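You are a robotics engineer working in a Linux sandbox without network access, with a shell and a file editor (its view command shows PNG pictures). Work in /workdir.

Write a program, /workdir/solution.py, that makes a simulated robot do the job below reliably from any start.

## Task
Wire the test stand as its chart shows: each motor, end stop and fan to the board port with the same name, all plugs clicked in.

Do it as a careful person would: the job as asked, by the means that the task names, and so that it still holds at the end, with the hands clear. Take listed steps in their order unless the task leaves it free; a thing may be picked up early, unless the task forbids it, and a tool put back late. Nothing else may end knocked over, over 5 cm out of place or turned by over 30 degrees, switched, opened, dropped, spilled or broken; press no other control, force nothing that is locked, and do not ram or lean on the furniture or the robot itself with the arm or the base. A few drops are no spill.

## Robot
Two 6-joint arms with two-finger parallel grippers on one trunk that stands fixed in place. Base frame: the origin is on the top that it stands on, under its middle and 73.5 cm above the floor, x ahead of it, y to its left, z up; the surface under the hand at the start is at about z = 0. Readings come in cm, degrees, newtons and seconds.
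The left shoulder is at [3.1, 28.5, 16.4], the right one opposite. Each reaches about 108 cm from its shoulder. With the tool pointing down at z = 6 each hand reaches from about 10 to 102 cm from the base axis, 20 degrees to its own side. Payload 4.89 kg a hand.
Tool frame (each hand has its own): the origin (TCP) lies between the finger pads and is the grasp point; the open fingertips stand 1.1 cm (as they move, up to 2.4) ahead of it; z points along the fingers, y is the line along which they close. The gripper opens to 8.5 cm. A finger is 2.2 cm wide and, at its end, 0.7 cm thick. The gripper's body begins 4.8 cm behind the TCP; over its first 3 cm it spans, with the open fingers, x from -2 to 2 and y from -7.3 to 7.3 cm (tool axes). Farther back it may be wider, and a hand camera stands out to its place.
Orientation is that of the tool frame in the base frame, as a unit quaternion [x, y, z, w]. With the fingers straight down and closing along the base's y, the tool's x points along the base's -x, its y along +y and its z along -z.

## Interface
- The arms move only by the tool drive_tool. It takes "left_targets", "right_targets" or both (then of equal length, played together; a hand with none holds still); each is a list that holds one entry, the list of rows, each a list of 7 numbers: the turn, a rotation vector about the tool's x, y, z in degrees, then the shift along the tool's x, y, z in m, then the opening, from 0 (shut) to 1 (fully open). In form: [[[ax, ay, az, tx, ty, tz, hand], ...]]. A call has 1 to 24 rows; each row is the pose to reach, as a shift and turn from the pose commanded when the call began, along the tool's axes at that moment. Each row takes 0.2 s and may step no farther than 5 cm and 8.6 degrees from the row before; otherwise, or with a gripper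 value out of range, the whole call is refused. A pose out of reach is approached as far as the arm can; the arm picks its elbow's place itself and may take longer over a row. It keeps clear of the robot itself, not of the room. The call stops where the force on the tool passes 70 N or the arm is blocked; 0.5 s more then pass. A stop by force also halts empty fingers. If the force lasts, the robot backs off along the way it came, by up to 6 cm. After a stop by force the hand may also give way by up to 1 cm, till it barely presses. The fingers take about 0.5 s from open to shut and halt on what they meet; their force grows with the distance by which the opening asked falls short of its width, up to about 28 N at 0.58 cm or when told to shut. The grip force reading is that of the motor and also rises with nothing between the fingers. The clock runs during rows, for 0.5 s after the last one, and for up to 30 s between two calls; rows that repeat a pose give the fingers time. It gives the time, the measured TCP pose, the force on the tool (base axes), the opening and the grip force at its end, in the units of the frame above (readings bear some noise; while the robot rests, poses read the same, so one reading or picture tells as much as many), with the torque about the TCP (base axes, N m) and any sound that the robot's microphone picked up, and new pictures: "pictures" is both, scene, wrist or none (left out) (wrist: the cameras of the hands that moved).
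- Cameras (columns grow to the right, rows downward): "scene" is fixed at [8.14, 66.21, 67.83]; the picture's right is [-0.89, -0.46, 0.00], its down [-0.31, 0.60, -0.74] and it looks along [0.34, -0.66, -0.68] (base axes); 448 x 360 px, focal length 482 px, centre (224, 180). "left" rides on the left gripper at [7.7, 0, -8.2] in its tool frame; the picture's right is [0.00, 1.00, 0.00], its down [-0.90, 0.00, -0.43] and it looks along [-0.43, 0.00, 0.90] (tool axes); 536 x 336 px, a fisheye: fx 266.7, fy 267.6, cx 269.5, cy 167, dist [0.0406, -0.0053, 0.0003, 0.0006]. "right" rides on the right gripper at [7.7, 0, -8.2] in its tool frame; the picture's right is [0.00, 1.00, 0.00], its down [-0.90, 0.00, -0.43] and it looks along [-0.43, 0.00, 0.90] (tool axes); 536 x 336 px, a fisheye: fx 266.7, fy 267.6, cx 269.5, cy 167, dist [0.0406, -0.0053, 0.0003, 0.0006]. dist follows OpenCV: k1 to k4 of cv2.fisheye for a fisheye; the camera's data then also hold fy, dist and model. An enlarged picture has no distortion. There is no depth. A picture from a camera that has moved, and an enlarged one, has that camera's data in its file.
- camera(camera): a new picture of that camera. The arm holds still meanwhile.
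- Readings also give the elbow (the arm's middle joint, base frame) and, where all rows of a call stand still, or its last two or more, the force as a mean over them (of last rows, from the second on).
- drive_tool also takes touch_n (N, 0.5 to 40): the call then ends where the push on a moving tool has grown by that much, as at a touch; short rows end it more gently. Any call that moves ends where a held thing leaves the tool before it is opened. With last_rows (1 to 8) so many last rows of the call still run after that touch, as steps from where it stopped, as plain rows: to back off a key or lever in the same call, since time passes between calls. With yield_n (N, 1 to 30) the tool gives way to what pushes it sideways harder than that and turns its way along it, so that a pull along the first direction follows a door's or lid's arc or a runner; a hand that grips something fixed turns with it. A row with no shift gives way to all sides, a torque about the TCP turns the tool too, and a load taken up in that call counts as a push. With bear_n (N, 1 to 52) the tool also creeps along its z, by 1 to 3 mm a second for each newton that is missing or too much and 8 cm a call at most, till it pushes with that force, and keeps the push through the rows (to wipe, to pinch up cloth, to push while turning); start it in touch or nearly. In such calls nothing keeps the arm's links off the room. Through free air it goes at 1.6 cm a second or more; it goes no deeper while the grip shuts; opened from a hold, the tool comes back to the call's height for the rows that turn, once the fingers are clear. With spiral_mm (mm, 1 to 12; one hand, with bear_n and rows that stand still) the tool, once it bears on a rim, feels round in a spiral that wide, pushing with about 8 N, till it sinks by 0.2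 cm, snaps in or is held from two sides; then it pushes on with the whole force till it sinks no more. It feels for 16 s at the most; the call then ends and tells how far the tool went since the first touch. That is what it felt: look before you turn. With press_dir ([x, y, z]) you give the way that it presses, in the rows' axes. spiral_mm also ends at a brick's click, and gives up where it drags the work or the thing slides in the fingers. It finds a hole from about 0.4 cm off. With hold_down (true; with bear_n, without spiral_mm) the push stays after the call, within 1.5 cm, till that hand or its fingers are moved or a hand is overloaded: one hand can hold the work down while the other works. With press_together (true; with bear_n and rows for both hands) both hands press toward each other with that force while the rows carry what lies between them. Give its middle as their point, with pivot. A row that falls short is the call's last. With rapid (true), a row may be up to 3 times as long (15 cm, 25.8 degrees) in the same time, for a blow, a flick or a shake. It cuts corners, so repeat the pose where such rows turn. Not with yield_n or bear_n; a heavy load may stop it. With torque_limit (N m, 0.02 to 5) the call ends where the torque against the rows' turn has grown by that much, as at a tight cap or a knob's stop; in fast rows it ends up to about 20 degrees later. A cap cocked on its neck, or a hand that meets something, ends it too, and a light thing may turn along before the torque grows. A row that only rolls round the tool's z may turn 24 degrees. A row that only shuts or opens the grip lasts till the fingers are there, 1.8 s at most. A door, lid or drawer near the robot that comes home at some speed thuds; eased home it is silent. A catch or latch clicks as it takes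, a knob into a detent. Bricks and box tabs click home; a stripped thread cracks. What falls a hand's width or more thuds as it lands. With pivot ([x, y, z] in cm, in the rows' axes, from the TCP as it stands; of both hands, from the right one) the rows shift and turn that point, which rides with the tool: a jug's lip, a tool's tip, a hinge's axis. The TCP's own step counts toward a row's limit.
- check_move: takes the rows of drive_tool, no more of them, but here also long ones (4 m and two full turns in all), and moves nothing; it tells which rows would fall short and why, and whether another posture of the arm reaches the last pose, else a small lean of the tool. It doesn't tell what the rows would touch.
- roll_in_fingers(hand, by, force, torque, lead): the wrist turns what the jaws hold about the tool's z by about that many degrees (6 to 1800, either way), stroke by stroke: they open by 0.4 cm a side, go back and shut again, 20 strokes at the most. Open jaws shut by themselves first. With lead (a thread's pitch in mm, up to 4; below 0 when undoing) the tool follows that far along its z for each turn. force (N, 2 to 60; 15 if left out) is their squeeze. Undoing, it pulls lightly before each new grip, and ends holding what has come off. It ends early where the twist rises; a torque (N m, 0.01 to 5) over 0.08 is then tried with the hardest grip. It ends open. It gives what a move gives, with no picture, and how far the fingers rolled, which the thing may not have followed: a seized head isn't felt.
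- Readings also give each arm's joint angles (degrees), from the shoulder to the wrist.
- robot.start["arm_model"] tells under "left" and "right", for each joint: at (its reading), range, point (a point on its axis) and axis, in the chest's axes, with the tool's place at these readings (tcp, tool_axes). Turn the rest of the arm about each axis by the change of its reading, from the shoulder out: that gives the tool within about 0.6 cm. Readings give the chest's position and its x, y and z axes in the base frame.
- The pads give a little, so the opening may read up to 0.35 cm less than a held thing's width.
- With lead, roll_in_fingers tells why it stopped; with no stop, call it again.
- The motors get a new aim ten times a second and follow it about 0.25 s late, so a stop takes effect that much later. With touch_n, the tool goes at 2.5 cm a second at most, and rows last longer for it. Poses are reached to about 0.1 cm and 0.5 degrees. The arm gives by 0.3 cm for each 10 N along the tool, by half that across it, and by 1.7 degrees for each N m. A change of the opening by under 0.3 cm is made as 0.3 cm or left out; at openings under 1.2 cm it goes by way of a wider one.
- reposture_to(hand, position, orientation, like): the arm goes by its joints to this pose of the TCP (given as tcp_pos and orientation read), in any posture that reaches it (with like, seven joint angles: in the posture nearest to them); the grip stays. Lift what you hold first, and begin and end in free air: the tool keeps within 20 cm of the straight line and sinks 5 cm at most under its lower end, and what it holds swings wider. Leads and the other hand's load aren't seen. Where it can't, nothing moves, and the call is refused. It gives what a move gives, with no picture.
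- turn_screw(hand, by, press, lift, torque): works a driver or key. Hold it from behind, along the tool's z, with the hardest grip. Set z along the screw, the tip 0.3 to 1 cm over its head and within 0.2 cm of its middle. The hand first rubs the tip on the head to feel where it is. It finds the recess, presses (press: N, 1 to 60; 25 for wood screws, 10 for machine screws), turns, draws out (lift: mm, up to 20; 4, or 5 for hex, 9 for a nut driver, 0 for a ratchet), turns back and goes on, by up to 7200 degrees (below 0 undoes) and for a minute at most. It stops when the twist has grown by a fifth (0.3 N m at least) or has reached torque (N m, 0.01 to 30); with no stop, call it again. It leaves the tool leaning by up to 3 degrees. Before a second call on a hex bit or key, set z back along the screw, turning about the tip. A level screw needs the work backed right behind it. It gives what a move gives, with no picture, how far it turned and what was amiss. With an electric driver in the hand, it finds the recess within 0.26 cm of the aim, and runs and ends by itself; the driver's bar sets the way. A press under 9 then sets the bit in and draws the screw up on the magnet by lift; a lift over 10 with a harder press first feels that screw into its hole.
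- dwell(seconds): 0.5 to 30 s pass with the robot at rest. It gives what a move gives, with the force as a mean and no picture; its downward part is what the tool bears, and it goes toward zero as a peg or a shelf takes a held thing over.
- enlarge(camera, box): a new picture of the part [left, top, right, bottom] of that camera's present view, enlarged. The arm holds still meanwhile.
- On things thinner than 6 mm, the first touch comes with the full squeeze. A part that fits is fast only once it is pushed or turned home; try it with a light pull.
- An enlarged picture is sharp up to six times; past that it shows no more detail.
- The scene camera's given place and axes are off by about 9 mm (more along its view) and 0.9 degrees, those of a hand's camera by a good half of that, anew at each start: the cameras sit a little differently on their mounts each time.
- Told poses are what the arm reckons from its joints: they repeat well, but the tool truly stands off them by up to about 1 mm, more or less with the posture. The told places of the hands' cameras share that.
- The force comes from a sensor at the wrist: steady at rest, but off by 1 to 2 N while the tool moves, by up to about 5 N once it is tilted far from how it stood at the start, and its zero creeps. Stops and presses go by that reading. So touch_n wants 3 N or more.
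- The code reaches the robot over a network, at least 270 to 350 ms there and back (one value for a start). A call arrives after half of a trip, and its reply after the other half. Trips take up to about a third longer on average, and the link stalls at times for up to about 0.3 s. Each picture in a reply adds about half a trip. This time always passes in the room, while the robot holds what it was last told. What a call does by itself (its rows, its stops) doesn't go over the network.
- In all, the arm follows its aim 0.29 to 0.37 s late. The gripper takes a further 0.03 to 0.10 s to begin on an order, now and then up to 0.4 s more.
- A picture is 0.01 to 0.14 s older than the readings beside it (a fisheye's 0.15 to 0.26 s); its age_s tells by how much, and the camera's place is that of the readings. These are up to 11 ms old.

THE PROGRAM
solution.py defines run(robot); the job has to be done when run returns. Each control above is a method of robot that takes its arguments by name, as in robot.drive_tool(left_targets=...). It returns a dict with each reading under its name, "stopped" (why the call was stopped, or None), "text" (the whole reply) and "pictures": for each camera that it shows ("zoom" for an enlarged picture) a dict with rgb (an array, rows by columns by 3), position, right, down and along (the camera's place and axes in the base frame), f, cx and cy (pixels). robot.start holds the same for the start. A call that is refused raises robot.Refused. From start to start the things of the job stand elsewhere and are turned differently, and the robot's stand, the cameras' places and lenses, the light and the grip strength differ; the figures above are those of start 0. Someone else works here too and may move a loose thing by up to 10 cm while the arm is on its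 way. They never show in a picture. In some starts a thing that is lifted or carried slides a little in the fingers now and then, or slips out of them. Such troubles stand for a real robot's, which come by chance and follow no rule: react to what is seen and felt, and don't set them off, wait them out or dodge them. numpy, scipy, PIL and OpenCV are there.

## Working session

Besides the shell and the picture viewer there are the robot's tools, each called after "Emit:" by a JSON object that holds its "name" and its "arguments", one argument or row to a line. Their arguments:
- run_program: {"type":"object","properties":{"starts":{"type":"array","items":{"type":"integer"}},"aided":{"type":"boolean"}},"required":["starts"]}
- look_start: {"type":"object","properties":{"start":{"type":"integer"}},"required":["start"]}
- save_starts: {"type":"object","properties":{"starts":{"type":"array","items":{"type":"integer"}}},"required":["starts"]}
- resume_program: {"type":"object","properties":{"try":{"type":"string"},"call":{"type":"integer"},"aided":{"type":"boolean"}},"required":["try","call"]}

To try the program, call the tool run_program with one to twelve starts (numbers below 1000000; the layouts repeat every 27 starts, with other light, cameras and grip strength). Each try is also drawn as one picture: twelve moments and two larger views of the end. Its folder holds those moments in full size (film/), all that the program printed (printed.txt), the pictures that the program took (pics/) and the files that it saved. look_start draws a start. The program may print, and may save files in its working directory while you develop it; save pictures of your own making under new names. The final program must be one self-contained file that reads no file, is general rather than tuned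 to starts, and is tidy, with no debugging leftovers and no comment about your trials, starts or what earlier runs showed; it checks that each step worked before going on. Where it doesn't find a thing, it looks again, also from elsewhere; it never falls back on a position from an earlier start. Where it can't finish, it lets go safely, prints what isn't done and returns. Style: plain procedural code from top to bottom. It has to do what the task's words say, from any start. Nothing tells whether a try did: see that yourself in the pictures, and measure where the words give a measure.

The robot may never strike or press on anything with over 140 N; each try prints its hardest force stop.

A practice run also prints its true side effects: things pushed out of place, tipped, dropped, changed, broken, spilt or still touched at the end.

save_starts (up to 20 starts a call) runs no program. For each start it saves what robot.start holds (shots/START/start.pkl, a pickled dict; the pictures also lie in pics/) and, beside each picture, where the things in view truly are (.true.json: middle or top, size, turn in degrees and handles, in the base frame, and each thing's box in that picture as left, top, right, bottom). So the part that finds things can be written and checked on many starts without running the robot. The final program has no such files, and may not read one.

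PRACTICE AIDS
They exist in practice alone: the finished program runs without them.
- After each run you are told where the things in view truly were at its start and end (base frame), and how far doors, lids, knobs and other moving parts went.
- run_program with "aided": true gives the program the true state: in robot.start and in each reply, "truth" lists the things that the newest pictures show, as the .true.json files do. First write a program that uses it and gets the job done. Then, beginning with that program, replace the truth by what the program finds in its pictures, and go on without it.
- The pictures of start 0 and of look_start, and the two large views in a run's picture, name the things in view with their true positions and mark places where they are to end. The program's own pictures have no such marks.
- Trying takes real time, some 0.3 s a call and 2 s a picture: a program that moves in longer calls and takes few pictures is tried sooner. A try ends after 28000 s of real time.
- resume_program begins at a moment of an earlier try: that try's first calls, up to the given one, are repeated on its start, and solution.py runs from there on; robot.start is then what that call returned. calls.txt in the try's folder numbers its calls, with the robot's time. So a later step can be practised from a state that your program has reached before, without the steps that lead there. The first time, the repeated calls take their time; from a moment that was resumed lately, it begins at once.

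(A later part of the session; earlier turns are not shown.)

```bash
cd /workdir; cat dev/p1.py
```

```text
"""Wires the test stand: every lead from its bracket to the board port of the same name.

Lengths are in cm. The stand's frame has x into its face, y to the left and its origin on
the top, under the middle of the face. A plug's frame has its origin in the middle of the
body and x towards the nose.
"""
import itertools

import cv2
import numpy as np
from scipy import ndimage
from scipy.spatial.transform import Rotation

SIDE = {"left": 1, "right": -1}

# The chart, and the ports from left to right.
CHART = {"HEAD FAN": "red", "X STOP": "yellow", "X": "black", "Y": "black",
         "Z": "black", "E": "black", "Y STOP": "yellow", "PART FAN": "red"}
BOARD_Y = [11.2, 8.0, 4.8, 1.6, -1.6, -4.8, -8.0, -11.2]
BRACKET_Y = [30.4, 25.8, 21.2, 16.4, -16.4, -21.2, -25.8, -30.4]
PORTS = list(zip(BOARD_Y + BRACKET_Y, 2 * list(CHART.values())))
MATE = dict(zip(BOARD_Y + BRACKET_Y, BRACKET_Y + BOARD_Y))
PORT_Z = 3.0
RIM_WIDTH = {"red": 0.83, "yellow": 1.07, "black": 1.31}
RIM_HEIGHT = 0.71
LABEL_WIDTH, LABEL_HEIGHT, LABEL_Z = 2.72, 1.63, 5.1

# The leads.
COLOURS = ("black", "red", "yellow")
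BODY = np.array([1.0, 0.7, 0.6])
NOSE_WIDTH = {"red": 0.68, "yellow": 0.92, "black": 1.16}
NOSE_HEIGHT = 0.56
NOSE_END = 1.9
COLLAR_END = -1.4
CORD_RADIUS = 0.18
CORD_LENGTH = 32.0

# The hands.
FULL_OPENING = 8.5
FINGERTIP = 2.35
FINGER_WIDTH, FINGER_THICKNESS = 2.2, 0.7
CAMERA_PLACE = np.array([7.7, 0.0, -8.2])
CAMERA_AXIS = np.array([-0.429, 0.0, 0.903])
LEAN = 14.0
UP = np.array([0.0, 0.0, 1.0])


# ---------------------------------------------------------------- geometry

def turn(axis, degrees):
    return Rotation.from_euler(axis, degrees, degrees=True).as_matrix()


def spin(vector):
    return Rotation.from_rotvec(vector).as_matrix()


def unit(v):
    return v / (np.linalg.norm(v, axis=-1, keepdims=True) + 1e-12)


def ramp(v, low, high):
    return np.clip((v - low) / (high - low), 0.0, 1.0)


def wrap(degrees):
    return (degrees + 180.0) % 360.0 - 180.0


def heading(axes):
    return float(np.degrees(np.arctan2(axes[1, 0], axes[0, 0])))


def tool_axes(yaw=0.0, lean=0.0, roll=0.0):
    """Fingers down, then rolled, leant back from the heading and turned to it."""
    return turn("z", yaw) @ turn("x", roll) @ turn("y", 180.0 - lean)


def grid_search(score, centre, spans, steps):
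    """The best point of a grid round the centre, and its score."""
    ticks = [c + step * np.arange(-round(span / step), round(span / step) + 1) for c, span, step in zip(centre, spans, steps)]
    points = np.stack(np.meshgrid(*ticks), -1).reshape(-1, len(centre))
    scores = np.concatenate([score(part) for part in np.array_split(points, len(points) // 4000 + 1)])
    return points[scores.argmax()], scores.max()


def robust_fit(residuals, start, spread, noise, centre=None):
    """One linearised fit that discounts outliers, with a normal prior of the given spread."""
    centre = start if centre is None else centre
    first = residuals(start)
    slopes = np.array([(residuals(start + 1e-3 * s * e) - first) / 1e-3
                       for s, e in zip(spread, np.eye(len(start)))]).T
    step = np.zeros(len(start))
    for width in (20, 10, 5, 3, 2, 2, 2, 2):
        weight = 1 / (noise ** 2 + ((first + slopes @ step) / width) ** 2)
        normal = slopes.T @ (slopes * weight[:, None]) + np.eye(len(start))
        step = -np.linalg.solve(normal, slopes.T @ (weight * first) + (start - centre) / spread)
    return start + step * spread


# ---------------------------------------------------------------- cameras

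def camera(picture):
    """A picture with its camera, in the base frame as the robot tells it."""
    u, _, v = np.linalg.svd(np.array([picture["right"], picture["down"], picture["along"]]).T)
    return {"rgb": picture["rgb"], "place": np.array(picture["position"], float), "axes": u @ v,
            "focal": np.array([picture["f"], picture.get("fy", picture["f"])]),
            "centre": np.array([picture["cx"], picture["cy"]]) - 0.5,
            "dist": picture.get("dist") if picture.get("model") == "fisheye" else None}


def remount(cam, error):
    """The camera shifted and turned along its own axes."""
    return dict(cam, place=cam["place"] + cam["axes"] @ error[:3], axes=cam["axes"] @ spin(error[3:]))


def seen_from(cam, origin, axes):
    """The camera in another frame."""
    return dict(cam, place=(cam["place"] - origin) @ axes, axes=axes.T @ cam["axes"])


def project(cam, points):
    q = (points - cam["place"]) @ cam["axes"]
    if cam["dist"] is None:
        flat = q[..., :2] / np.maximum(q[..., 2:], 1e-3)
    else:
        angle = np.arctan2(np.linalg.norm(q[..., :2], axis=-1, keepdims=True), q[..., 2:])
        flat = unit(q[..., :2]) * angle * np.polyval([*cam["dist"][::-1], 1.0], angle ** 2)
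    return cam["centre"] + cam["focal"] * flat


def in_picture(cam, pixels, margin=1):
    size = np.array(cam["rgb"].shape[1::-1])
    return ((pixels >= margin) & (pixels <= size - 1 - margin)).all(-1)


def sample(image, pixels):
    """Values of an image at an array of (column, row)."""
    rows = pixels.reshape(-1, pixels.shape[-2], 2).astype(np.float32)
    values = cv2.remap(image, rows, None, cv2.INTER_LINEAR, borderMode=cv2.BORDER_REPLICATE)
    return values.reshape(pixels.shape[:-1] + image.shape[2:])


def brightness(cam):
    grey = cv2.cvtColor(cam["rgb"].astype(np.float32), cv2.COLOR_RGB2GRAY)
    return cv2.GaussianBlur(grey, (0, 0), 0.7)


def find_edges(cam, image, points, along, outward, reach, least, ridge=0.0):
    """Looks across a model's edges for a fall in the image, or for a light line of half width `ridge`.

    Gives the pixels found, the directions searched and which of them are sound.
    """
    pixels = project(cam, points)
    tangent = unit(project(cam, points + 0.01 * along) - pixels)
    normal = tangent[:, ::-1] * [-1, 1]
    normal *= np.sign(((project(cam, points + 0.01 * outward) - pixels) * normal).sum(1, keepdims=True))
    gap = int(round(2 * ridge)) if ridge else 2
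    offsets = np.arange(-int(2 * reach) - gap, int(2 * reach) + gap + 1) / 2
    line = pixels[:, None] + offsets[:, None] * normal[:, None]
    profile = np.mean([sample(image, line + k * tangent[:, None]) for k in range(-2, 3)], 0)
    inner, outer = profile[:, :-2 * gap], profile[:, 2 * gap:]
    score = profile[:, gap:-gap] - np.maximum(inner, outer) if ridge else inner - outer
    offsets = offsets[gap:-gap]
    best = (score * np.exp(-0.5 * (offsets / reach) ** 2)).argmax(1).clip(1, len(offsets) - 2)
    before, peak, after = (score[np.arange(len(best)), best + k] for k in (-1, 0, 1))
    shift = offsets[best] + (0.25 * (after - before) / np.maximum(2 * peak - before - after, 1e-6)).clip(-1, 1)
    sound = (peak > least) & (abs(shift) < reach - 0.5) & in_picture(cam, line).all(1)
    return pixels + shift[:, None] * normal, normal, sound


# ---------------------------------------------------------------- the stand

def face_outlines(rectangles, count):
    """Points on the sides of rectangles (y, z, width, height) in the face, with their directions."""
    points, along, outward = [], [], []
    for (y, z, width, height), sign, t in itertools.product(rectangles, (1, -1), np.linspace(-0.75, 0.75, count)):
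        points += [[0, y + sign * width / 2, z + t * height / 2], [0, y + t * width / 2, z + sign * height / 2]]
        along += [[0, 0, 1], [0, 1, 0]]
        outward += [[0, sign, 0], [0, 0, sign]]
    return np.array(points, float), np.array(along, float), np.array(outward, float)


def label_outlines(ys, count=7):
    return face_outlines([(y, LABEL_Z, LABEL_WIDTH, LABEL_HEIGHT) for y in ys], count)


def locate_stand(cams):
    """Rough (x, y, z, yaw) of the stand from its orange brackets and green board, or None."""
    brackets = np.array([[0, y + d, 3.0] for y in BRACKET_Y for d in (-1.5, 1.5)]
                        + [[x, y + d, 6.3] for y in BRACKET_Y[2:6] for d in (-1.5, 0, 1.5) for x in (0.5, 1.7)])
    beside = np.array([[0.5, y, z] for y in (-33.6, -13.2, 13.2, 33.6) for z in (3.0, 6.3)]
                      + [[x, y, z] for y in BRACKET_Y[2:6] for x, z in ((-0.6, 0.3), (3.0, 7.0))])
    board = np.array([[x, y, 6.5] for x in (1.0, 4.5) for y in np.arange(-11, 12, 2)])
    marks = []
    for cam in cams:
        r, g, b = cv2.GaussianBlur(cam["rgb"].astype(np.float32) + 4, (0, 0), 1).transpose(2, 0, 1)
        marks.append((ramp(r / g, 1.6, 2.4) * ramp(g / b, 1.1, 1.5), ramp(g / r, 1.05, 1.4)))

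    def score(poses):
        total = 0
        for points, mark, weight in ((brackets, 0, 1.0), (beside, 0, -0.8), (board, 1, 0.4)):
            world = poses[:, None, :3] + points @ turn("z", poses[:, 3:]).transpose(0, 2, 1)
            total += weight * np.mean([sample(m[mark], project(cam, world)) for cam, m in zip(cams, marks)], (0, 2))
        return total

    stand, _ = grid_search(score, [45, 0, 0, 0], [14, 24, 0, 12], [0.5, 0.8, 1, 2])
    stand, quality = grid_search(score, stand, [1.5, 1.5, 0, 3], [0.15, 0.15, 1, 0.5])
    return stand if quality > 0.5 else None


def label_offset(cam, image):
    """By how much the labels in a picture stand off their expected places."""
    points, _, outward = label_outlines(BOARD_Y + BRACKET_Y, 2)
    shown = in_picture(cam, project(cam, points), 20)
    points, outward = points[shown], outward[shown]
    ways = np.array([unit(points.mean(0) - cam["place"]), [0, 1, 0], UP])

    def score(steps):
        inner, outer = (sample(image, project(cam, (steps @ ways)[:, None] + points + d * outward)) for d in (-0.14, 0.14))
        return np.clip(inner - outer, -0.3, 0.3).mean(1)

    return grid_search(score, [0, 0, 0], [2.4, 1.5, 2.4], [0.4, 0.1, 0.1])[0] @ ways


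def calibrate(cams, stand):
    """Fits the stand's pose and the camera's mounting error to the labels in several pictures.

    Gives both, with the share of the labels' edges that agree.
    """
    points, along, outward = label_outlines(BOARD_Y + BRACKET_Y)
    images = [np.log(brightness(cam) + 10) for cam in cams]
    spread = np.array([2, 2, 0.03, 3] + 3 * [0.5] + 3 * [0.01] + len(cams) * (3 * [0.004] + 3 * [0.0001]))
    x = centre = np.r_[stand, np.zeros(len(spread) - 4)]

    def views(x):
        return [seen_from(remount(cam, x[4:10] + x[10 + 6 * i:16 + 6 * i]), x[:3], turn("z", x[3]))
                for i, cam in enumerate(cams)]

    def residuals(x):
        return np.concatenate([((project(cam, points[sound]) - pixels[sound]) * normal[sound]).sum(1)
                               for cam, (pixels, normal, sound) in zip(views(x), found)])

    for reach in (6, 5, 3, 3):
        found = [find_edges(cam, image, points + (label_offset(cam, image) if reach == 6 else 0), along, outward, reach, 0.08)
                 for cam, image in zip(views(x), images)]
        x = robust_fit(residuals, x, spread, 0.5, centre)
    shown = sum(in_picture(cam, project(cam, points), 5).sum() for cam in views(x))
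    return x[:4], x[4:10], (abs(residuals(x)) < 1).sum() / max(shown, 1)
```

```bash
cd /workdir; cat dev/p2.py
```

```text
# ---------------------------------------------------------------- the top and what lies on it

def colour_maps(rgb, bare):
    """How black, red, yellow, white and unlike the top each pixel is; `bare` marks where the top may show."""
    logs = np.log(cv2.GaussianBlur(rgb.astype(np.float32), (0, 0), 0.7) + 6)
    tones = np.dstack([logs[..., :2].mean(2), logs[..., 0] - logs[..., 1], logs[..., 1] - logs[..., 2]])
    top = np.median(tones[bare], 0)
    for size, darker in ((8, 0.9), (3.5, 0.45), (1.6, 0.3)):
        off = tones - top
        weight = (bare & (off[..., 0] > -darker) & (abs(off[..., 1:]) < 0.2).all(2)).astype(np.float32)
        small = cv2.resize(np.dstack([off * weight[..., None], weight]), None, fx=0.125, fy=0.125, interpolation=cv2.INTER_AREA)
        small = cv2.GaussianBlur(small, (0, 0), size)
        top = top + cv2.resize(small[..., :3] / (small[..., 3:] + 0.02), tones.shape[1::-1])
    light, red, yellow = (tones - top).transpose(2, 0, 1)
    maps = {"red": ramp(red, 0.15, 0.75),
            "yellow": ramp(yellow, 0.15, 0.7) * ramp(red, 0.45, 0.2),
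            "black": ramp(light + 0.5 * np.minimum(red + yellow, 0), -0.45, -1.1) * ramp(light, -0.15, -0.4)
            * ramp(red, 0.35, 0.1) * ramp(yellow, 0.3, 0.1),
            "white": ramp(yellow + red, -0.08, -0.35) * ramp(light, -0.55, -0.2)}
    maps["thing"] = np.max(list(maps.values()), 0)
    return maps


def overhead(cams, low, high, pixel):
    """Pictures from one place, joined into a view straight down on the top between two corners."""
    place = cams[0]["place"]
    xs, ys = (np.arange(a, b, pixel) for a, b in zip(low, high))
    ground = np.stack(np.meshgrid(xs, ys, [0.0], indexing="ij"), -1)[:, :, 0]
    maps, unseen = {}, np.ones(ground.shape[:2], bool)
    for cam in cams:
        pixels = project(cam, ground)
        shown = in_picture(cam, pixels)
        rgb = sample(cv2.GaussianBlur(cam["rgb"].astype(np.float32), (0, 0), 0.5), pixels)
        for name, values in colour_maps(rgb, shown & (ground[..., 0] < -1)).items():
            maps[name] = np.where(shown & unseen, values, maps.get(name, 0))
        unseen &= ~shown
    maps = {name: cv2.GaussianBlur(values.astype(np.float32), (0, 0), 0.07 / pixel)
            for name, values in dict(maps, unseen=unseen).items()}
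    return {"maps": maps, "ground": ground, "pixel": pixel, "place": place, "dist": None,
            "axes": np.array([[0, 1, 0], [1, 0, 0], [0, 0, -1.0]]),
            "focal": place[2] / pixel, "centre": (place[1::-1] - [ys[0], xs[0]]) / pixel}


def shows(view, name, points):
    return sample(view["maps"][name], project(view, points))


def lattice(xs, ys, zs):
    """Points indexed by height first."""
    return np.array([[[x, y, z] for x in xs for y in ys] for z in zs], float)


def placed(poses, points):
    """Points of a plug that lies flat at each (x, y, yaw)."""
    poses = np.atleast_2d(poses)
    origins = np.c_[poses[:, :2], np.full(len(poses), BODY[2])]
    turned = np.einsum("nij,...j->n...i", turn("z", poses[:, 2:]), points)
    return turned + origins.reshape(-1, *[1] * (points.ndim - 1), 3)


def plug_score(view, colour, poses):
    """How well a plug fits at each (x, y, yaw); about 1 at best."""
    half, length, tall = NOSE_WIDTH[colour] / 2, np.linspace(-0.8, 0.8, 5), (-0.45, 0.45)
    terms = ((colour, 0.40, lattice(length, (-0.55, 0, 0.55), tall)),
             (colour, 0.10, lattice((-0.88, 0.88), (-0.45, 0, 0.45), tall)),
             (colour, -0.30, lattice(length, (-0.87, 0.87), tall)),
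             (colour, -0.08, lattice((-1.2,), (-0.6, 0.6), tall)),
             (colour, -0.10, lattice((1.15,), (-0.2, 0, 0.2), (0.3, 0.55))),
             ("black", 0.10, lattice((-1.22,), (-0.25, 0, 0.25), (0.2,))),
             ("white", 0.40, lattice((1.25, 1.5, 1.75), (0.12 - half, 0, half - 0.12), (0.25,))),
             ("white", -0.10, lattice((1.3, 1.7), (-half - 0.17, half + 0.17), (-0.2, 0.25))),
             ("white", -0.10, lattice((0.8, 2.1), (-0.2, 0, 0.2), (-0.2, 0.4))))
    return sum(weight * shows(view, name, placed(poses, points)).min(1).mean(1) for name, weight, points in terms)


def fit_plug(view, colour, pose, reach):
    def score(poses):
        return plug_score(view, colour, poses)

    pose, _ = grid_search(score, pose, [reach, reach, 20], [0.1, 0.1, 5])
    return grid_search(score, pose, [0.09, 0.09, 6], [0.03, 0.03, 1.5])


def find_plugs(view, colour):
    """Poses of the loose plugs of a colour."""
    every = max(int(0.25 / view["pixel"]), 1)
    spots = view["ground"][::every, ::every] + BODY[2] * UP
    body, nose = (sample(cv2.GaussianBlur(view["maps"][name], (0, 0), size / view["pixel"]), project(view, spots))
                  for name, size in ((colour, 0.4), ("white", 0.2)))
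    spots = spots[(body > 0.5) & (ndimage.maximum_filter(nose, 17) > 0.2) & (spots[..., 0] < -0.9)]
    poses = np.array([[*spot[:2], yaw] for spot in spots for yaw in range(-180, 180, 15)]).reshape(-1, 3)
    scores = plug_score(view, colour, poses) if len(poses) else np.zeros(0)
    plugs = []
    while len(poses) and scores.max() > 0.35:
        pose, quality = fit_plug(view, colour, poses[scores.argmax()], 0.3)
        if quality > 0.45 and all(np.linalg.norm(pose[:2] - other[:2]) > 1.0 for other in plugs):
            plugs.append(pose)
        scores[np.linalg.norm(poses[:, :2] - poses[scores.argmax(), :2], axis=1) < 0.9] = 0
    return plugs


def cord_start(view, pose, height=BODY[2]):
    """Where a plug's cord appears to begin on the top, and the plug's heading there."""
    ends = placed(pose, np.array([[COLLAR_END, 0, height - BODY[2]], [0, 0, height - BODY[2]]]))[0] - view["place"]
    start, middle = view["place"] + ends * (CORD_RADIUS - view["place"][2]) / ends[:, 2:]
    return np.array([*start[:2], np.arctan2(*(middle - start)[1::-1])])


def trace_cord(view, colour, start, ends):
    """Follows a cord for its length. Gives (cost, path) to each of the ends, and last to anywhere."""
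    step, bends = 0.5, np.radians([0, -5, 5, -10, 10, -16, 16, -24, 24])
    maps = view["maps"]
    credit = np.max([maps[colour], 0.6 * maps["unseen"]] + [0.65 * maps[c] for c in COLOURS + ("white",)], 0)
    paths = np.array([[[*start[:2], CORD_RADIUS]]] * len(bends))
    angles, costs = start[2] + np.pi + bends, bends ** 2
    best = [(np.inf, None)] * (len(ends) + 1)
    for count in range(1, int((CORD_LENGTH + 4) / step)):
        parent = np.repeat(np.arange(len(paths)), len(bends))
        angles = (angles[:, None] + bends).ravel()
        points = paths[parent, -1] + step * np.c_[np.cos(angles), np.sin(angles), 0 * angles]
        costs = (costs[:, None] + 2.5 * bends ** 2).ravel() + 1 - sample(credit, project(view, points)) * (points[:, 0] < 0.5)
        order = np.argsort(costs)
        cells = np.round(np.c_[points[order, :2] / 0.2, angles[order] / 0.12]) @ [1e8, 1e4, 1]
        keep = order[np.sort(np.unique(cells, return_index=True)[1])[:900]]
        paths, angles, costs = np.concatenate([paths[parent[keep]], points[keep, None]], 1), angles[keep], costs[keep]
        misfit = 0.4 * (count * step - CORD_LENGTH) ** 2
        for k, end in enumerate(ends):
            total = costs + misfit + 6 * ((paths[:, -1, :2] - end[:2]) ** 2).sum(1) + 12 * (1 - np.cos(angles - end[2]))
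            if total.min() < best[k][0]:
                best[k] = (total.min(), paths[total.argmin()])
        if count == int(CORD_LENGTH / step):
            best[-1] = (costs[0], paths[0])
    return best


def find_leads(view, plugged):
    """The leads in view: colour, path of the cord and two ends.

    An end is a loose plug's pose, the y of the port that it is in, or None where it is hidden.
    """
    leads = []
    for colour in COLOURS:
        ports = [y for y, kind in PORTS if kind == colour and y in plugged]
        loose = [pose for pose in find_plugs(view, colour)
                 if all(abs(pose[0] + 1.5) > 1.5 or abs(pose[1] - cord_start(view, (-1, y, 0), PORT_Z)[1]) > 1.0 for y in ports)]
        ends = ports + loose
        starts = [cord_start(view, (-BODY[0], y, 0), PORT_Z) for y in ports] + [cord_start(view, pose) for pose in loose]
        traces = [trace_cord(view, colour, start, starts) for start in starts]
        free, pairs = set(range(len(ends))), []
        for i, j in itertools.permutations(free, 2):
            mates = [ends[k] in ports and MATE[ends[k]] in plugged for k in (i, j) if k < len(ports)]
            if j < len(ports) and i < len(ports):
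                pairs += [(-1, i, j)] if MATE[ends[i]] == ends[j] else []
            elif not any(mates):
                pairs.append((traces[i][j][0], i, j))
        for cost, i, j in sorted(pairs):
            if cost < 30 and {i, j} <= free:
                free -= {i, j}
                leads.append({"colour": colour, "ends": (ends[i], ends[j]), "path": traces[i][j][1], "cost": traces[i][j][0]})
        leads += [{"colour": colour, "ends": (ends[i], None), "path": traces[i][-1][1], "cost": traces[i][-1][0]} for i in free]
    return leads
```

```bash
cd /workdir; cat dev/p4.py; echo ------; cat dev/dbg.py; echo ------; cat dev/x2.py
```

```text
# ---------------------------------------------------------------- the hands

def new_hand(robot, name):
    hand = {"robot": robot, "name": name, "side": SIDE[name], "reading": robot.start,
            "origin": np.zeros(3), "axes": np.eye(3), "mount": np.zeros(6), "opening": FULL_OPENING,
            "parked": False}
    hand["aim"] = tool_pose(hand)
    return hand


def read(hand, name):
    return hand["reading"][f"{hand['name']}_{name}"]


def tool_pose(hand):
    """Place and axes of the tool in the stand's frame."""
    axes = Rotation.from_quat(read(hand, "orientation")).as_matrix()
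    return (read(hand, "tcp_pos") - hand["origin"]) @ hand["axes"], hand["axes"].T @ axes


def force(hand):
    return read(hand, "ft_force") @ hand["axes"]


def set_frame(hand, stand):
    hand["origin"], hand["axes"] = stand[:3], turn("z", stand[3])
    hand["aim"] = tool_pose(hand)


def move(hand, *stops, opening=None, pace=4.5, **options):
    """Drives the tool through (place, axes) stops, `pace` cm to a row. False if it was stopped or fell short."""
    hand["opening"] = hand["opening"] if opening is None else opening
    poses = [hand["aim"]]
    for place, axes in stops:
        start, start_axes = poses[-1]
        swing = Rotation.from_matrix(start_axes.T @ axes).as_rotvec()
        count = int(max(np.linalg.norm(place - start) / pace, np.degrees(np.linalg.norm(swing)) / min(8, 3 * pace))) + 1
        poses += [(start + t * (place - start), start_axes @ spin(t * swing)) for t in np.arange(1, count + 1) / count]
    poses = poses[1:] + poses[-1:]
    while poses:
        start, start_axes = hand["aim"]
        swings = Rotation.from_matrix([start_axes.T @ axes for _, axes in poses[:24]]).as_rotvec(degrees=True)
        count = int(np.argmax(np.r_[np.linalg.norm(swings, axis=1) > 90, True]))
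        rows = [[*swing, *((place - start) @ start_axes / 100), hand["opening"] / FULL_OPENING]
                for swing, (place, _) in zip(swings[:count], poses)]
        hand["reading"] = hand["robot"].drive_tool(**{hand["name"] + "_targets": [np.array(rows).tolist()]}, **options)
        hand["aim"], poses = poses[count - 1], poses[count:]
        short = np.linalg.norm(tool_pose(hand)[0] - hand["aim"][0]) - np.linalg.norm(force(hand)) / 15
        if hand["reading"]["stopped"] or short > (3.0 if poses else 0.6):
            hand["aim"] = tool_pose(hand)
            return False
    return True


def shift(hand, step, **options):
    place, axes = hand["aim"]
    return move(hand, (place + step, axes), **options)


def trim(hand, place, axes):
    """Takes out what is left between a pose in free air and the one measured."""
    for _ in range(3):
        now, now_axes = hand["aim"] = tool_pose(hand)
        if np.linalg.norm(now - place) < 0.035 and abs(now_axes - axes).max() < 0.008:
            break
        move(hand, (place, axes), pace=1.0)
    hand["aim"] = place, axes


def viewpoint(point, distance, axes):
    """The tool's pose from which its camera looks at a point."""
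    return point - axes @ (CAMERA_PLACE + distance * CAMERA_AXIS), axes


def enlarged(hand, column, row, size):
    box = [int(v) for v in (column - size / 2, row - size / 2, column + size / 2, row + size / 2)]
    return camera(hand["robot"].enlarge(camera=hand["name"], box=box)["pictures"]["zoom"])


def look(hand, column, row, size):
    """An enlarged picture, with the calibrated camera in the stand's frame."""
    return seen_from(remount(enlarged(hand, column, row, size), hand["mount"]), hand["origin"], hand["axes"])


def rise(hand, height):
    place, axes = hand["aim"]
    return np.array([*place[:2], max(place[2], height)]), axes


def swung(hand, degrees):
    """A high pose with the arm swung outwards about its base."""
    side = hand["side"]
    base = np.array([*hand["robot"].start["arm_model"][hand["name"]]["point"][0][:2], 45.0])
    place = base + turn("z", side * degrees) @ [36, -13 * side, 0]
    return (place - hand["origin"]) @ hand["axes"], hand["axes"].T @ tool_axes(side * degrees)


def park(hand):
    if not hand["parked"]:
        move(hand, rise(hand, 30), *[swung(hand, degrees) for degrees in range(0, 161, 20)], opening=FULL_OPENING)
        hand["parked"] = True


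def unpark(hand):
    if hand["parked"]:
        move(hand, *[swung(hand, degrees) for degrees in range(140, -1, -20)])
        hand["parked"] = False


def in_reach(hand, *stops):
    start, start_axes = hand["aim"]
    rows = [[*Rotation.from_matrix(start_axes.T @ axes).as_rotvec(degrees=True), *((place - start) @ start_axes / 100), 0.3]
            for place, axes in stops]
    return "every row is in reach" in hand["robot"].check_move(**{hand["name"] + "_targets": [np.array(rows).tolist()]})["text"]


# ---------------------------------------------------------------- getting to know the stand

def find_stand(hand):
    """Rough pose of the stand in the base frame, or None."""
    for x, lean in ((35, -5), (31, 5), (40, -5)):
        cams = []
        for y in (14, -14):
            move(hand, rise(hand, 38), (np.array([x, y * hand["side"], 38.0]), tool_axes(0, lean)))
            cams.append(camera(hand["robot"].camera(camera=hand["name"])["pictures"][hand["name"]]))
        stand = locate_stand(cams)
        if stand is not None:
            return stand
    return None


def measure_stand(hand, stand):
    """Looks at the labels from several sides to learn where the stand and the hand's camera truly are."""
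    side = -hand["side"]
    for further in (0, 3, -2):
        cams = []
        for y, yaw, lean, roll in ((14, 0, 30, 0), (8, -40, 22, 0), (16, 0, 2, -24), (23, 40, 22, 0), (14, 10, 12, 20)):
            move(hand, viewpoint(np.array([0, y * side, 4.0]), 24 + further, tool_axes(yaw * side, lean, roll * side)))
            cams.append(enlarged(hand, 269, 130, 200))
        found, mount, agreeing = calibrate(cams, stand)
        if agreeing > 0.8:
            hand["mount"] = mount
            set_frame(hand, found)
            return True
    return False


# ---------------------------------------------------------------- picking up

def survey(hand, plugged, aside=(0.0, 0.0)):
    """A view of this hand's side of the top, and the leads in it."""
    axes = tool_axes(0, -8)
    place = np.array([-17.5 + aside[0], -(14 + aside[1]) * hand["side"], 46])
    move(hand, rise(hand, 14), (place - axes @ CAMERA_PLACE, axes), opening=FULL_OPENING)
    cams = [look(hand, column, 108, 216) for column in (174, 364)]
    view = overhead(cams, (-40, place[1] - 38), (2, place[1] + 38), 0.08)
    return view, find_leads(view, plugged)


def look_closely(hand, colour, pose):
    """A close view of a plug and its pose there, or None if it has gone."""
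    axes = tool_axes(np.clip(pose[2], -45, 45), -5)
    move(hand, (np.array([*pose[:2], 25]) - axes @ CAMERA_PLACE, axes))
    view = overhead([look(hand, 269, 76, 130)], pose[:2] - 7, pose[:2] + 7, 0.04)
    pose, quality = fit_plug(view, colour, pose, 0.8)
    return (view, pose) if quality > 0.45 else None


def pinch_pose(point, yaw, lean, clearance):
    """The tool's pose with the fingertips over a point and their lowest corner so far above the top."""
    axes = tool_axes(yaw, lean)
    tip = np.array([*point[:2], clearance + FINGER_WIDTH / 2 * abs(np.sin(np.radians(lean)))])
    return tip - FINGERTIP * axes[:, 2], axes


def pinch(hand, pose, opening):
    """Comes down on a pose and shuts the fingers. Gives the width held, or None if something was in the way."""
    place, axes = pose
    move(hand, (place + 9 * UP, axes), (place + 2.2 * UP, axes), opening=opening, pace=3.5)
    trim(hand, place + 2.2 * UP, axes)
    if not move(hand, pose, touch_n=4) and hand["aim"][0][2] > place[2] + 0.15:
        return None
    move(hand, opening=0)
    return read(hand, "gripper_width")


def let_go(hand):
    move(hand, opening=max(read(hand, "gripper_width"), 0.8) + 1.0)
    shift(hand, np.array([-0.6, 0, 3]), pace=1.0)
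    move(hand, rise(hand, 14))


def take_plug(hand, view, pose):
    """Gives the width held and the plug's pose in the tool's frame."""
    beside = placed(pose, lattice(np.arange(-1.6, 1.0, 0.15), (-1.4, -1.2, -1.0, 1.0, 1.2, 1.4), (-0.4,)))
    clearance = 0.42 if shows(view, "thing", beside).max() > 0.75 else 0.14
    width = pinch(hand, pinch_pose(placed(pose, np.array([-0.35, 0, 0]))[0], pose[2], LEAN, clearance), 2.6)
    place, axes = tool_pose(hand)
    centre = (np.array([*pose[:2], BODY[2]]) - place) @ axes
    return width, (centre * [1, 0, 1], tool_axes(0, LEAN).T)


# ---------------------------------------------------------------- plugging in

def holding(grip, centre, yaw=0.0):
    """The tool's pose that puts the held plug level at a place and heading."""
    axes = turn("z", yaw) @ grip[1].T
    return centre - axes @ grip[0], axes


------


# ================= DEBUG
import pickle, time
np.set_printoptions(suppress=True, precision=2, linewidth=200)
COUNT = [0]
LOG = open('log.txt', 'w')
import builtins
def print(*a): builtins.print(*a, file=LOG, flush=True)
def keep(cam, name, **more):
    COUNT[0] += 1
    pickle.dump(dict(more, cam=cam), open(f'{COUNT[0]:03d}_{name}.pkl', 'wb'))
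    cv2.imwrite(f'{COUNT[0]:03d}_{name}.png', cam['rgb'][:, :, ::-1])
def picture_of(cams, view):
    im = np.zeros(view['ground'].shape, np.uint8)
    for cam in cams[::-1]:
        px = project(cam, view['ground']); m = in_picture(cam, px)
        im[m] = sample(cam['rgb'], px)[m]
    return im[:, :, ::-1].copy()
def draw_plug(im, view, p, c=(0, 255, 0)):
    cv2.polylines(im, [project(view, placed(p, np.array([[-1, -.7, .6], [1, -.7, .6], [1.9, 0, .3], [1, .7, .6], [-1, .7, .6]]))[0]).round().astype(np.int32)], True, c)
_overhead = overhead
def overhead(cams, low, high, pixel):
    view = _overhead(cams, low, high, pixel); view['dbg'] = (cams, low, high, pixel)
    return view
_survey = survey
def survey(hand, plugged, *a, **k):
    view, leads = _survey(hand, plugged, *a, **k)
    COUNT[0] += 1
    im = picture_of(view['dbg'][0], view)
    for l in leads:
        if l['path'] is not None:
            for p in project(view, l['path'])[::2]: cv2.circle(im, tuple(p.round().astype(int)), 1, (255, 255, 0), -1)
        for e in l['ends']:
            if isinstance(e, np.ndarray): draw_plug(im, view, e)
    cv2.imwrite(f'{COUNT[0]:03d}_survey.jpg', im)
    pickle.dump({'args': view['dbg'], 'plugged': set(plugged), 'truth': hand['reading'].get('truth')}, open(f'{COUNT[0]:03d}_survey.pkl', 'wb'))
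    print(f'#{COUNT[0]} survey', ' | '.join(f"{l['colour'][0]}{l['cost']:.0f} " + ' '.join(str(e.round(0).astype(int)) if isinstance(e, np.ndarray) else str(e) for e in l['ends']) for l in leads))
    return view, leads
_look_closely = look_closely
def look_closely(hand, colour, pose):
    r = _look_closely(hand, colour, pose)
    if r is not None:
        COUNT[0] += 1
        im = picture_of(r[0]['dbg'][0], r[0]); draw_plug(im, r[0], r[1])
        cv2.imwrite(f'{COUNT[0]:03d}_close.jpg', im)
        pickle.dump({'args': r[0]['dbg'], 'colour': colour, 'pose': pose}, open(f'{COUNT[0]:03d}_close.pkl', 'wb'))
    return r
_calibrate = calibrate
def calibrate(cams, stand):
    r = _calibrate(cams, stand); print('calibrate', stand, r[0], r[1][:3], np.degrees(r[1][3:]), round(r[2], 2)); return r
_move = move
def move(hand, *a, **k):
    r = _move(hand, *a, **k)
    if not r: print('   stop:', hand['reading']['stopped'], tool_pose(hand)[0], force(hand), read(hand, 'gripper_width'))
    return r
------
def plug_in(hand, colour, grip, y):
    place, axes = hand["aim"]
    before = holding(grip, np.array([-NOSE_END - 1.3, y, PORT_Z]))
    centre = place + axes @ grip[0]
    x = min(centre[0], -9)
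    up = np.array([*place[:2], before[0][2] + 1.6]), axes
    move(hand, up, holding(grip, np.array([x, y, 4.6])), holding(grip, np.array([-5, y, 4.2])), before, touch_n=8)
    trim(hand, *before)
    keep(look(hand, 269, 235, 120), 'hand', colour=colour, grip=grip, y=y, tool=tool_pose(hand))
    shift(hand, np.array([1.1, 0, 0]), pace=0.5)
    trim(hand, *hand["aim"])
    log = []
    for k in range(12):
        shift(hand, np.array([0.25, 0, 0]), pace=0.5)
        place, axes = tool_pose(hand)
        depth = (place + axes @ grip[0])[0] + NOSE_END
        log.append(f'{depth:.2f}:{-force(hand)[0]:.0f}')
        if hand["reading"].get("heard") or force(hand)[0] < -32:
            break
    print('   ', *log, hand["reading"].get("heard"))
    keep(look(hand, 269, 235, 120), 'in', colour=colour, grip=grip, y=y, tool=tool_pose(hand))
    shift(hand, np.array([force(hand)[0] / 28, 0, 0]))
    let_go(hand)
    return True

def loose(l): return all(isinstance(e, np.ndarray) for e in l["ends"])

def truth(hand, colour):
    r = hand['robot'].camera(camera='scene')
    return [(np.round((np.array(t['centre']) - hand['origin']), 1).tolist(), t['yaw'] + 90, t['tilt']) for t in r.get('truth', []) if t['name'] == colour + ' lead plug'], r

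def relay(hand, lead, target, log=False):
    path = lead['path']; k = len(path) // 2
    mid = (lead['ends'][0][:2] + lead['ends'][1][:2]) / 2
    head = np.degrees(np.arctan2(*(mid - path[k, :2])[::-1]))
    t = path[k + 2] - path[k - 2]; yaw = np.degrees(np.arctan2(t[1], t[0]))
    span = np.linalg.norm(mid - path[k, :2])
    for y in sorted((wrap(yaw), wrap(yaw + 180)), key=lambda a: a * hand['side']):
        g = pinch_pose(path[k], y, 0, 0.04); e = pinch_pose(np.array(target) - [span, 0], y - head, 0, 0.2)
        if in_reach(hand, (g[0] + 12 * UP, g[1]), g, (g[0] + 20 * UP, g[1]), (e[0] + [10, 0, 20], e[1]), e): break
    else:
        print('no reach', path[k], target); return
    move(hand, rise(hand, 14), (g[0] + 12 * UP, g[1]))
    w = pinch(hand, g, 2.2); print('cord', w, tool_pose(hand)[0], g[0])
    for z in (4, 8, 12, 16, 20):
        move(hand, (g[0] + [0, 0, z], g[1]), pace=2)
        if log:
            tr, r = truth(hand, lead['colour']); print('   lift', z, tr, force(hand))
            if z in (12, 20): keep(camera(r['pictures']['scene']), 'scene')
    move(hand, (e[0] + [10, 0, 20], e[1]), pace=2)
    move(hand, (e[0] + [10, 0, 13], e[1]), (e[0] + [3, 0, 5], e[1]), e, pace=1.5)
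    let_go(hand)

def run(robot):
    hands = [new_hand(robot, name) for name in SIDE]
    park(hands[0])
    hand = hands[1]
    stand = find_stand(hand); set_frame(hand, stand); measure_stand(hand, stand)
    plugged = set(); side = 1
    def own(leads, colour): return sorted([l for l in leads if l["colour"] == colour and loose(l)], key=lambda l: -side * (l["ends"][0][1] + l["ends"][1][1]))
    for colour, y in (('red', 12), ('yellow', 20)):
        view, leads = survey(hand, plugged)
        relay(hand, own(leads, colour)[0], (-18.5, y), colour == 'red')
    for colour, ports in (("black", (16.4, 1.6)), ("black", (4.8, 21.2)), ("yellow", (8.0, 25.8)), ("red", (11.2, 30.4))):
        if colour != 'black':
            view, leads = survey(hand, plugged)
            relay(hand, own(leads, colour)[0], (-11, ports[1] + 1))
        for k, y in enumerate(ports):
            view, leads = survey(hand, plugged)
            if k == 0:
                a, b = own(leads, colour)[1 if y == 16.4 else 0]["ends"]
                if (turn("z", -(a[2] + b[2]) / 2)[:2, :2] @ (a - b)[:2])[1] * side > 0:
                    a, b = b, a
                pose = b if y == 16.4 else a
            else:
                l = [l for l in leads if any(isinstance(e, float) and e == ports[0] for e in l["ends"])][0]
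                pose = [e for e in l["ends"] if not isinstance(e, float)][0]
                if pose is None or abs(pose[2]) > 130 or pose[0] > -2.7:
                    print('skip', pose); break
            close = look_closely(hand, colour, pose)
            if close is None:
                print('gone'); break
            width, grip = take_plug(hand, *close)
            print(hand["name"], colour, y, pose.round(2), close[1].round(2), width, grip[0].round(2), hand["reading"]["clock"])
            if width is None or not 1.3 < width < 1.5:
                let_go(hand); break
            plug_in(hand, colour, grip, y)
            plugged.add(y)
    survey(hand, plugged)
```

```bash
cd /workdir; ls runs/014_start5 | head -80; cat runs/014_start5/log.txt; cat dev/surv.py dev/mont.py
```

```text
001_survey.jpg
001_survey.pkl
002_scene.pkl
002_scene.png
003_scene.pkl
003_scene.png
004_survey.jpg
004_survey.pkl
005_survey.jpg
005_survey.pkl
006_close.jpg
006_close.pkl
007_hand.pkl
007_hand.png
008_in.pkl
008_in.png
009_survey.jpg
009_survey.pkl
010_close.jpg
010_close.pkl
011_hand.pkl
011_hand.png
012_in.pkl
012_in.png
013_survey.jpg
013_survey.pkl
014_close.jpg
014_close.pkl
015_hand.pkl
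015_hand.png
016_in.pkl
016_in.png
017_survey.jpg
017_survey.pkl
018_close.jpg
018_close.pkl
019_hand.pkl
019_hand.png
020_in.pkl
020_in.png
021_survey.jpg
021_survey.pkl
022_survey.jpg
022_survey.pkl
023_close.jpg
023_close.pkl
024_survey.jpg
024_survey.pkl
025_survey.jpg
025_survey.pkl
026_close.jpg
026_close.pkl
027_survey.jpg
027_survey.pkl
calls.txt
film
film.png
log.txt
pics
printed.txt
solution.py
calibrate [43.   -2.55  0.    0.  ] [43.46 -2.02  0.03 -0.08] [-0.31  0.26 -0.59] [-0.14  0.61  0.01] 0.96
#1 survey b6 [-9 -7 10] [ -8 -11  12] | b7 [-6  2  3] [-6  5  2] | b8 [-9 29  4] [-9 33  2] | b6 [-14 -24   4] None | r6 [-15 -11  18] [-14 -15  16] | r6 [-14  13 -25] [-16   9 -25] | y4 [ -5  17 -16] [ -6  13 -15] | y6 [ -8 -18  16] [ -7 -22  16]
cord 0.27 [-29.76  17.78   2.42] [-29.73  17.72   2.39]
   lift 4 [([-15.9, 14.4, 0.6], -37.0, 88), ([-16.7, 9.3, 0.6], -20.0, 89)] [-0.7 -0.6  0.2]
   lift 8 [([-16.6, 15.1, 0.9], -31.0, 69), ([-18.0, 9.6, 0.8], -20.0, 73)] [ 0.2 -0.4  0. ]
   lift 12 [([-19.4, 15.9, 1.1], -31.0, 54), ([-20.3, 10.4, 1.1], -24.0, 55)] [ 0.1 -0.6 -0.2]
   lift 16 [([-23.7, 21.6, 1.6], -13.0, 23), ([-25.0, 12.3, 1.6], -19.0, 28)] [ 0.  -0.4 -0.7]
   lift 20 [([-30.3, 21.5, 4.4], -16.0, 9), ([-32.3, 15.2, 4.2], -14.0, 10)] [-0.4 -0.6 -0.2]
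#4 survey b5 [-9 -7 10] [ -8 -11  12] | b7 [-6  2  3] [-6  5  2] | b8 [-9 29  2] [-9 33  3] | b6 [-14 -24   4] None | r6 [-15 -11  18] [-14 -15  16] | r10 [-26   4   4] [-29  21   2] | y4 [ -5  17 -16] [ -6  13 -16] | y6 [ -8 -18  16] [ -7 -22  18]
cord 0.27 [-20.9   19.73   2.39] [-20.93  19.68   2.39]
#5 survey b5 [ -8 -11  12] [-9 -7 10] | b7 [-6  5  2] [-6  2  2] | b9 [-9 29  4] [-9 33  2] | b6 [-14 -24   4] None | r6 [-14 -15  16] [-15 -11  17] | r12 [-26   4   3] [-29  21   4] | y3 [-26  15  22] [-25  28 -16] | y7 [ -8 -18  16] [ -7 -22  18]
right black 16.4 [-5.95  5.34  2.  ] [-5.88  5.11  5.  ] 1.41 [-0.35 -0.    2.21] 133.4
    0.06:1 0.18:5 0.28:10 0.38:12 0.67:12 0.90:14 snap
#9 survey b6 [-9 -7 10] [ -8 -11  12] | b8 [-9 29  3] [-9 33  2] | b12 16.4 [ -6   2 -43] | b6 [-14 -24   4] None | r6 [-15 -11  18] [-14 -15  16] | r12 [-29  21   4] [-26   4   3] | y3 [-26  15  22] [-25  28 -16] | y6 [ -8 -18  16] [ -7 -22  17]
right black 1.6 [ -5.72   1.92 -43.  ] [ -5.75   1.75 -41.5 ] 1.41 [-0.36  0.    2.26] 185.1
    0.04:2 0.15:4 0.19:11 0.44:11 0.77:10 snap
#13 survey b15 1.6 16.4 | b6 [ -8 -11  12] [-9 -7 10] | b8 [-9 29  4] [-9 33  4] | b6 [-14 -24   4] None | r6 [-15 -11  17] [-14 -15  16] | r11 [-26   4   2] [-29  21   4] | y3 [-26  15  22] [-25  28 -16] | y7 [ -8 -18  16] [ -7 -22  16]
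right black 4.8 [-8.83 28.97  3.5 ] [-8.9 28.8  2. ] 1.41 [-0.38  0.    2.27] 232.3
    0.07:0 0.19:3 0.30:8 0.49:11 0.73:9 0.93:11 snap
#17 survey b15 1.6 16.4 | b6 [ -8 -11  12] [-9 -7 10] | b10 4.8 [-11  23  72] | b5 [-14 -24  10] None | r6 [-15 -11  18] [-14 -15  16] | r11 [-29  21   4] [-26   4   4] | y5 [-26  14   5] [-25  28  -2] | y7 [ -8 -18  16] [ -7 -22  17]
right black 21.2 [-11.27  22.94  71.5 ] [-11.34  22.81  71.5 ] 1.41 [-0.38  0.    2.27] 287.4
    0.09:2 0.19:4 0.32:8 0.55:9 0.73:9 snap
#21 survey b17 4.8 21.2 | b15 1.6 16.4 | b5 [ -8 -11  12] [-9 -7 10] | b6 [-14 -24   4] None | r6 [-15 -11  18] [-14 -15  16] | r11 [-29  21   4] [-26   4   3] | y3 [-26  14   6] [-25  28  -2] | y6 [ -8 -18  16] [ -7 -22  17]
   stop: stopped in row 2 (right hand): the force on the tool changed by as much as was asked; the commanded pose now lies on the row's line, as far along as the tool got [-38.31  20.97   2.68] [-0.1 -1.   1.8] 2.25
cord None [-38.31  20.97   2.68] [-38.32  21.04   2.39]
   stop: None [-24.06  26.98   3.31] [ 0.4 -0.6  3.2] 3.63
   stop: None [-24.43  26.84   5.47] [-0.2 -0.9  0. ] 3.57
#22 survey b17 4.8 21.2 | b15 1.6 16.4 | b6 [ -8 -11  12] [-9 -7 10] | b6 [-14 -24   4] None | r6 [-15 -11  18] [-14 -15  16] | r20 [-29  21   4] None | r17 [-26   4   4] None | y2 [-26  14   5] [-25  28  -2] | y7 [ -8 -18  16] [ -7 -22  16]
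right yellow 8.0 [-25.5   13.52   5.  ] [-25.43  13.36   6.5 ] 1.81 [-0.4  0.   2.3] 379.2
#24 survey b17 4.8 21.2 | b15 1.6 16.4 | b5 [ -8 -11  12] [-9 -7 10] | b6 [-14 -24   4] None | r6 [-15 -11  18] [-14 -15  16] | r12 [-29  21   4] [-26   4   3] | y2 [-25  13   5] [-25  28  -2] | y7 [ -8 -18  16] [ -7 -22  16]
   stop: stopped in row 2 (right hand): the force on the tool changed by as much as was asked; the commanded pose now lies on the row's line, as far along as the tool got [-39.01  11.26   2.71] [-0.7 -0.2  1. ] 2.25
cord None [-39.01  11.26   2.71] [-39.02  11.17   2.39]
#25 survey b17 4.8 21.2 | b15 1.6 16.4 | b6 [ -8 -11  12] [-9 -7 10] | b6 [-14 -24   2] None | r6 [-28  21 -10] [-26   4  10] | r6 [-15 -11  18] [-14 -15  16] | y3 [-25  13   5] [-25  28  -2] | y6 [ -8 -18  16] [ -7 -22  18]
right red 11.2 [-25.74   4.35  10.  ] [-25.67   4.21  12.  ] 1.85 [-0.42  0.    2.27] 445.6
#27 survey b17 4.8 21.2 | b15 1.6 16.4 | b6 [ -8 -11  12] [-9 -7 10] | b6 [-14 -24   4] None | r5 [-28  21  -8] [-26   4   8] | r7 [-14 -15  16] [-15 -11  18] | y3 [-25  14   4] [-25  28  -2] | y6 [ -8 -18  16] [ -7 -22  16]
import sys,glob,cv2,numpy as np
d=sys.argv[1]; idx=eval(sys.argv[2]); cols=int(sys.argv[3]) if len(sys.argv)>3 else 3; sc=float(sys.argv[4]) if len(sys.argv)>4 else 0.7
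fs=sorted(glob.glob(f'/workdir/runs/{d}/*_survey.jpg'))
fs=fs[idx] if isinstance(idx,slice) else [f for f in fs if int(f.split('/')[-1][:3]) in idx]
ims=[]
for f in fs:
    i=cv2.imread(f)[60:,110:-110]
    g=np.percentile(i[100:400],70); i=(255*((i/g*0.62).clip(0,1))).astype(np.uint8)
    i=cv2.resize(i,None,fx=sc,fy=sc,interpolation=cv2.INTER_AREA); cv2.putText(i,f.split('/')[-1][:3],(3,14),0,0.5,(255,255,255),2); ims.append(i)
H=min(i.shape[0] for i in ims);W=min(i.shape[1] for i in ims);ims=[i[:H,:W] for i in ims]
while len(ims)%cols: ims.append(ims[0]*0)
cv2.imwrite('/workdir/v/a.png',np.vstack([np.hstack(ims[k:k+cols]) for k in range(0,len(ims),cols)]))
import sys,cv2,numpy as np
out,cols,sc=sys.argv[1],int(sys.argv[2]),float(sys.argv[3])
ims=[cv2.imread(f) for f in sys.argv[4:]]
ims=[cv2.resize(i,None,fx=sc,fy=sc,interpolation=cv2.INTER_CUBIC if sc>1 else cv2.INTER_AREA) for i in ims]
H=max(i.shape[0] for i in ims);W=max(i.shape[1] for i in ims)
rows=(len(ims)+cols-1)//cols
M=np.zeros((rows*H,cols*W,3),np.uint8)
for k,i in enumerate(ims):
    i=i.copy();cv2.putText(i,'/'.join(sys.argv[4+k].split('/')[-2:])[-36:],(3,12),0,0.4,(255,255,0),1)
    M[k//cols*H:k//cols*H+i.shape[0],k%cols*W:k%cols*W+i.shape[1]]=i
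cv2.imwrite(out,M)
```

View /workdir/start0/pics/000_scene.png

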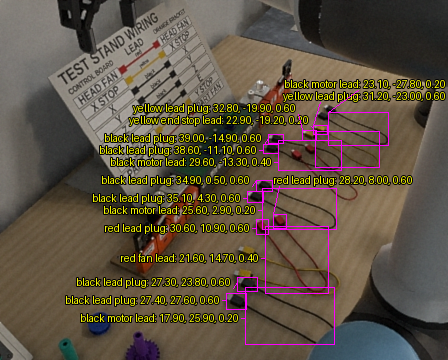

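```bash
cd /workdir; python3 dev/surv.py 014_start5 '[1,9,13,17,21,27]' 3 0.62; cat dev/t6.py; ls runs/009_start1 shots/3
```

```text
import pickle,sys,time
exec(open('p1.py').read()+open('p2.py').read())
np.set_printoptions(suppress=True,precision=2,linewidth=170)
def L(f): return camera(pickle.load(open(f,'rb'))['pic'])
cal=pickle.load(open('cal009.pkl','rb'))
rows=[]
for s,h in eval(sys.argv[1]):
    st,e=cal[s,h]
    cams=[seen_from(remount(L(f'../runs/009_start{s}/o{n}{h}_zoom.pkl'),e),st[:3],turn('z',st[3])) for n in 'ab']
    t=time.time()
    y=cams[0]['place'][1]
    view=overhead(cams,(-38,y-34),(2,y+34),0.08)
    im=view['rgb'][:,:,::-1].astype(np.uint8).copy()
    out=[]
    for c in COLOURS:
        P=find_plugs(view,c)
        ends=[cord_start(view,p) for p in P]
        for i,p in enumerate(P):
            q=plug_score(view,c,p[None])[0]
            tr=trace_cord(view,c,ends[i],ends)
            cs=np.array([x[0] for x in tr]); j=cs[:-1].argmin()
            out.append(f'{c[0]} q{q:.2f} c{cs[j]:.0f}/{np.sort(cs[:-1])[1] if len(cs)>2 else 0:.0f}/{cs[-1]:.0f} L{len(tr[j][1])/2-.5}')
            cv2.polylines(im,[project(view,placed(p,np.array([[-1,-.7,.6],[1,-.7,.6],[1.9,0,.3],[1,.7,.6],[-1,.7,.6]]))[0]).round().astype(np.int32)],True,(0,255,0))
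            if cs[j]<30: cv2.polylines(im,[project(view,tr[j][1]).round().astype(np.int32)],False,(255,255,0))
    print(s,h,round(time.time()-t,1),' | '.join(out))
    rows.append(im[:,:850])
cv2.imwrite('../v/a.png',np.vstack([np.hstack(rows[i:i+2]) for i in range(0,len(rows),2)]))
runs/009_start1:
calls.txt
film
film.png
o_left.pkl
o_left.png
o_right.pkl
o_right.png
oaleft_zoom.pkl
oaleft_zoom.png
oaright_zoom.pkl
oaright_zoom.png
obleft_zoom.pkl
obleft_zoom.png
obright_zoom.pkl
obright_zoom.png
pics
printed.txt
s0left_zoom.pkl
s0left_zoom.png
s0right_zoom.pkl
s0right_zoom.png
s1left_zoom.pkl
s1left_zoom.png
s1right_zoom.pkl
s1right_zoom.png
s2left_zoom.pkl
s2left_zoom.png
s2right_zoom.pkl
s2right_zoom.png
s3left_zoom.pkl
s3left_zoom.png
s3right_zoom.pkl
s3right_zoom.png
solution.py

shots/3:
pics
start.pkl
```

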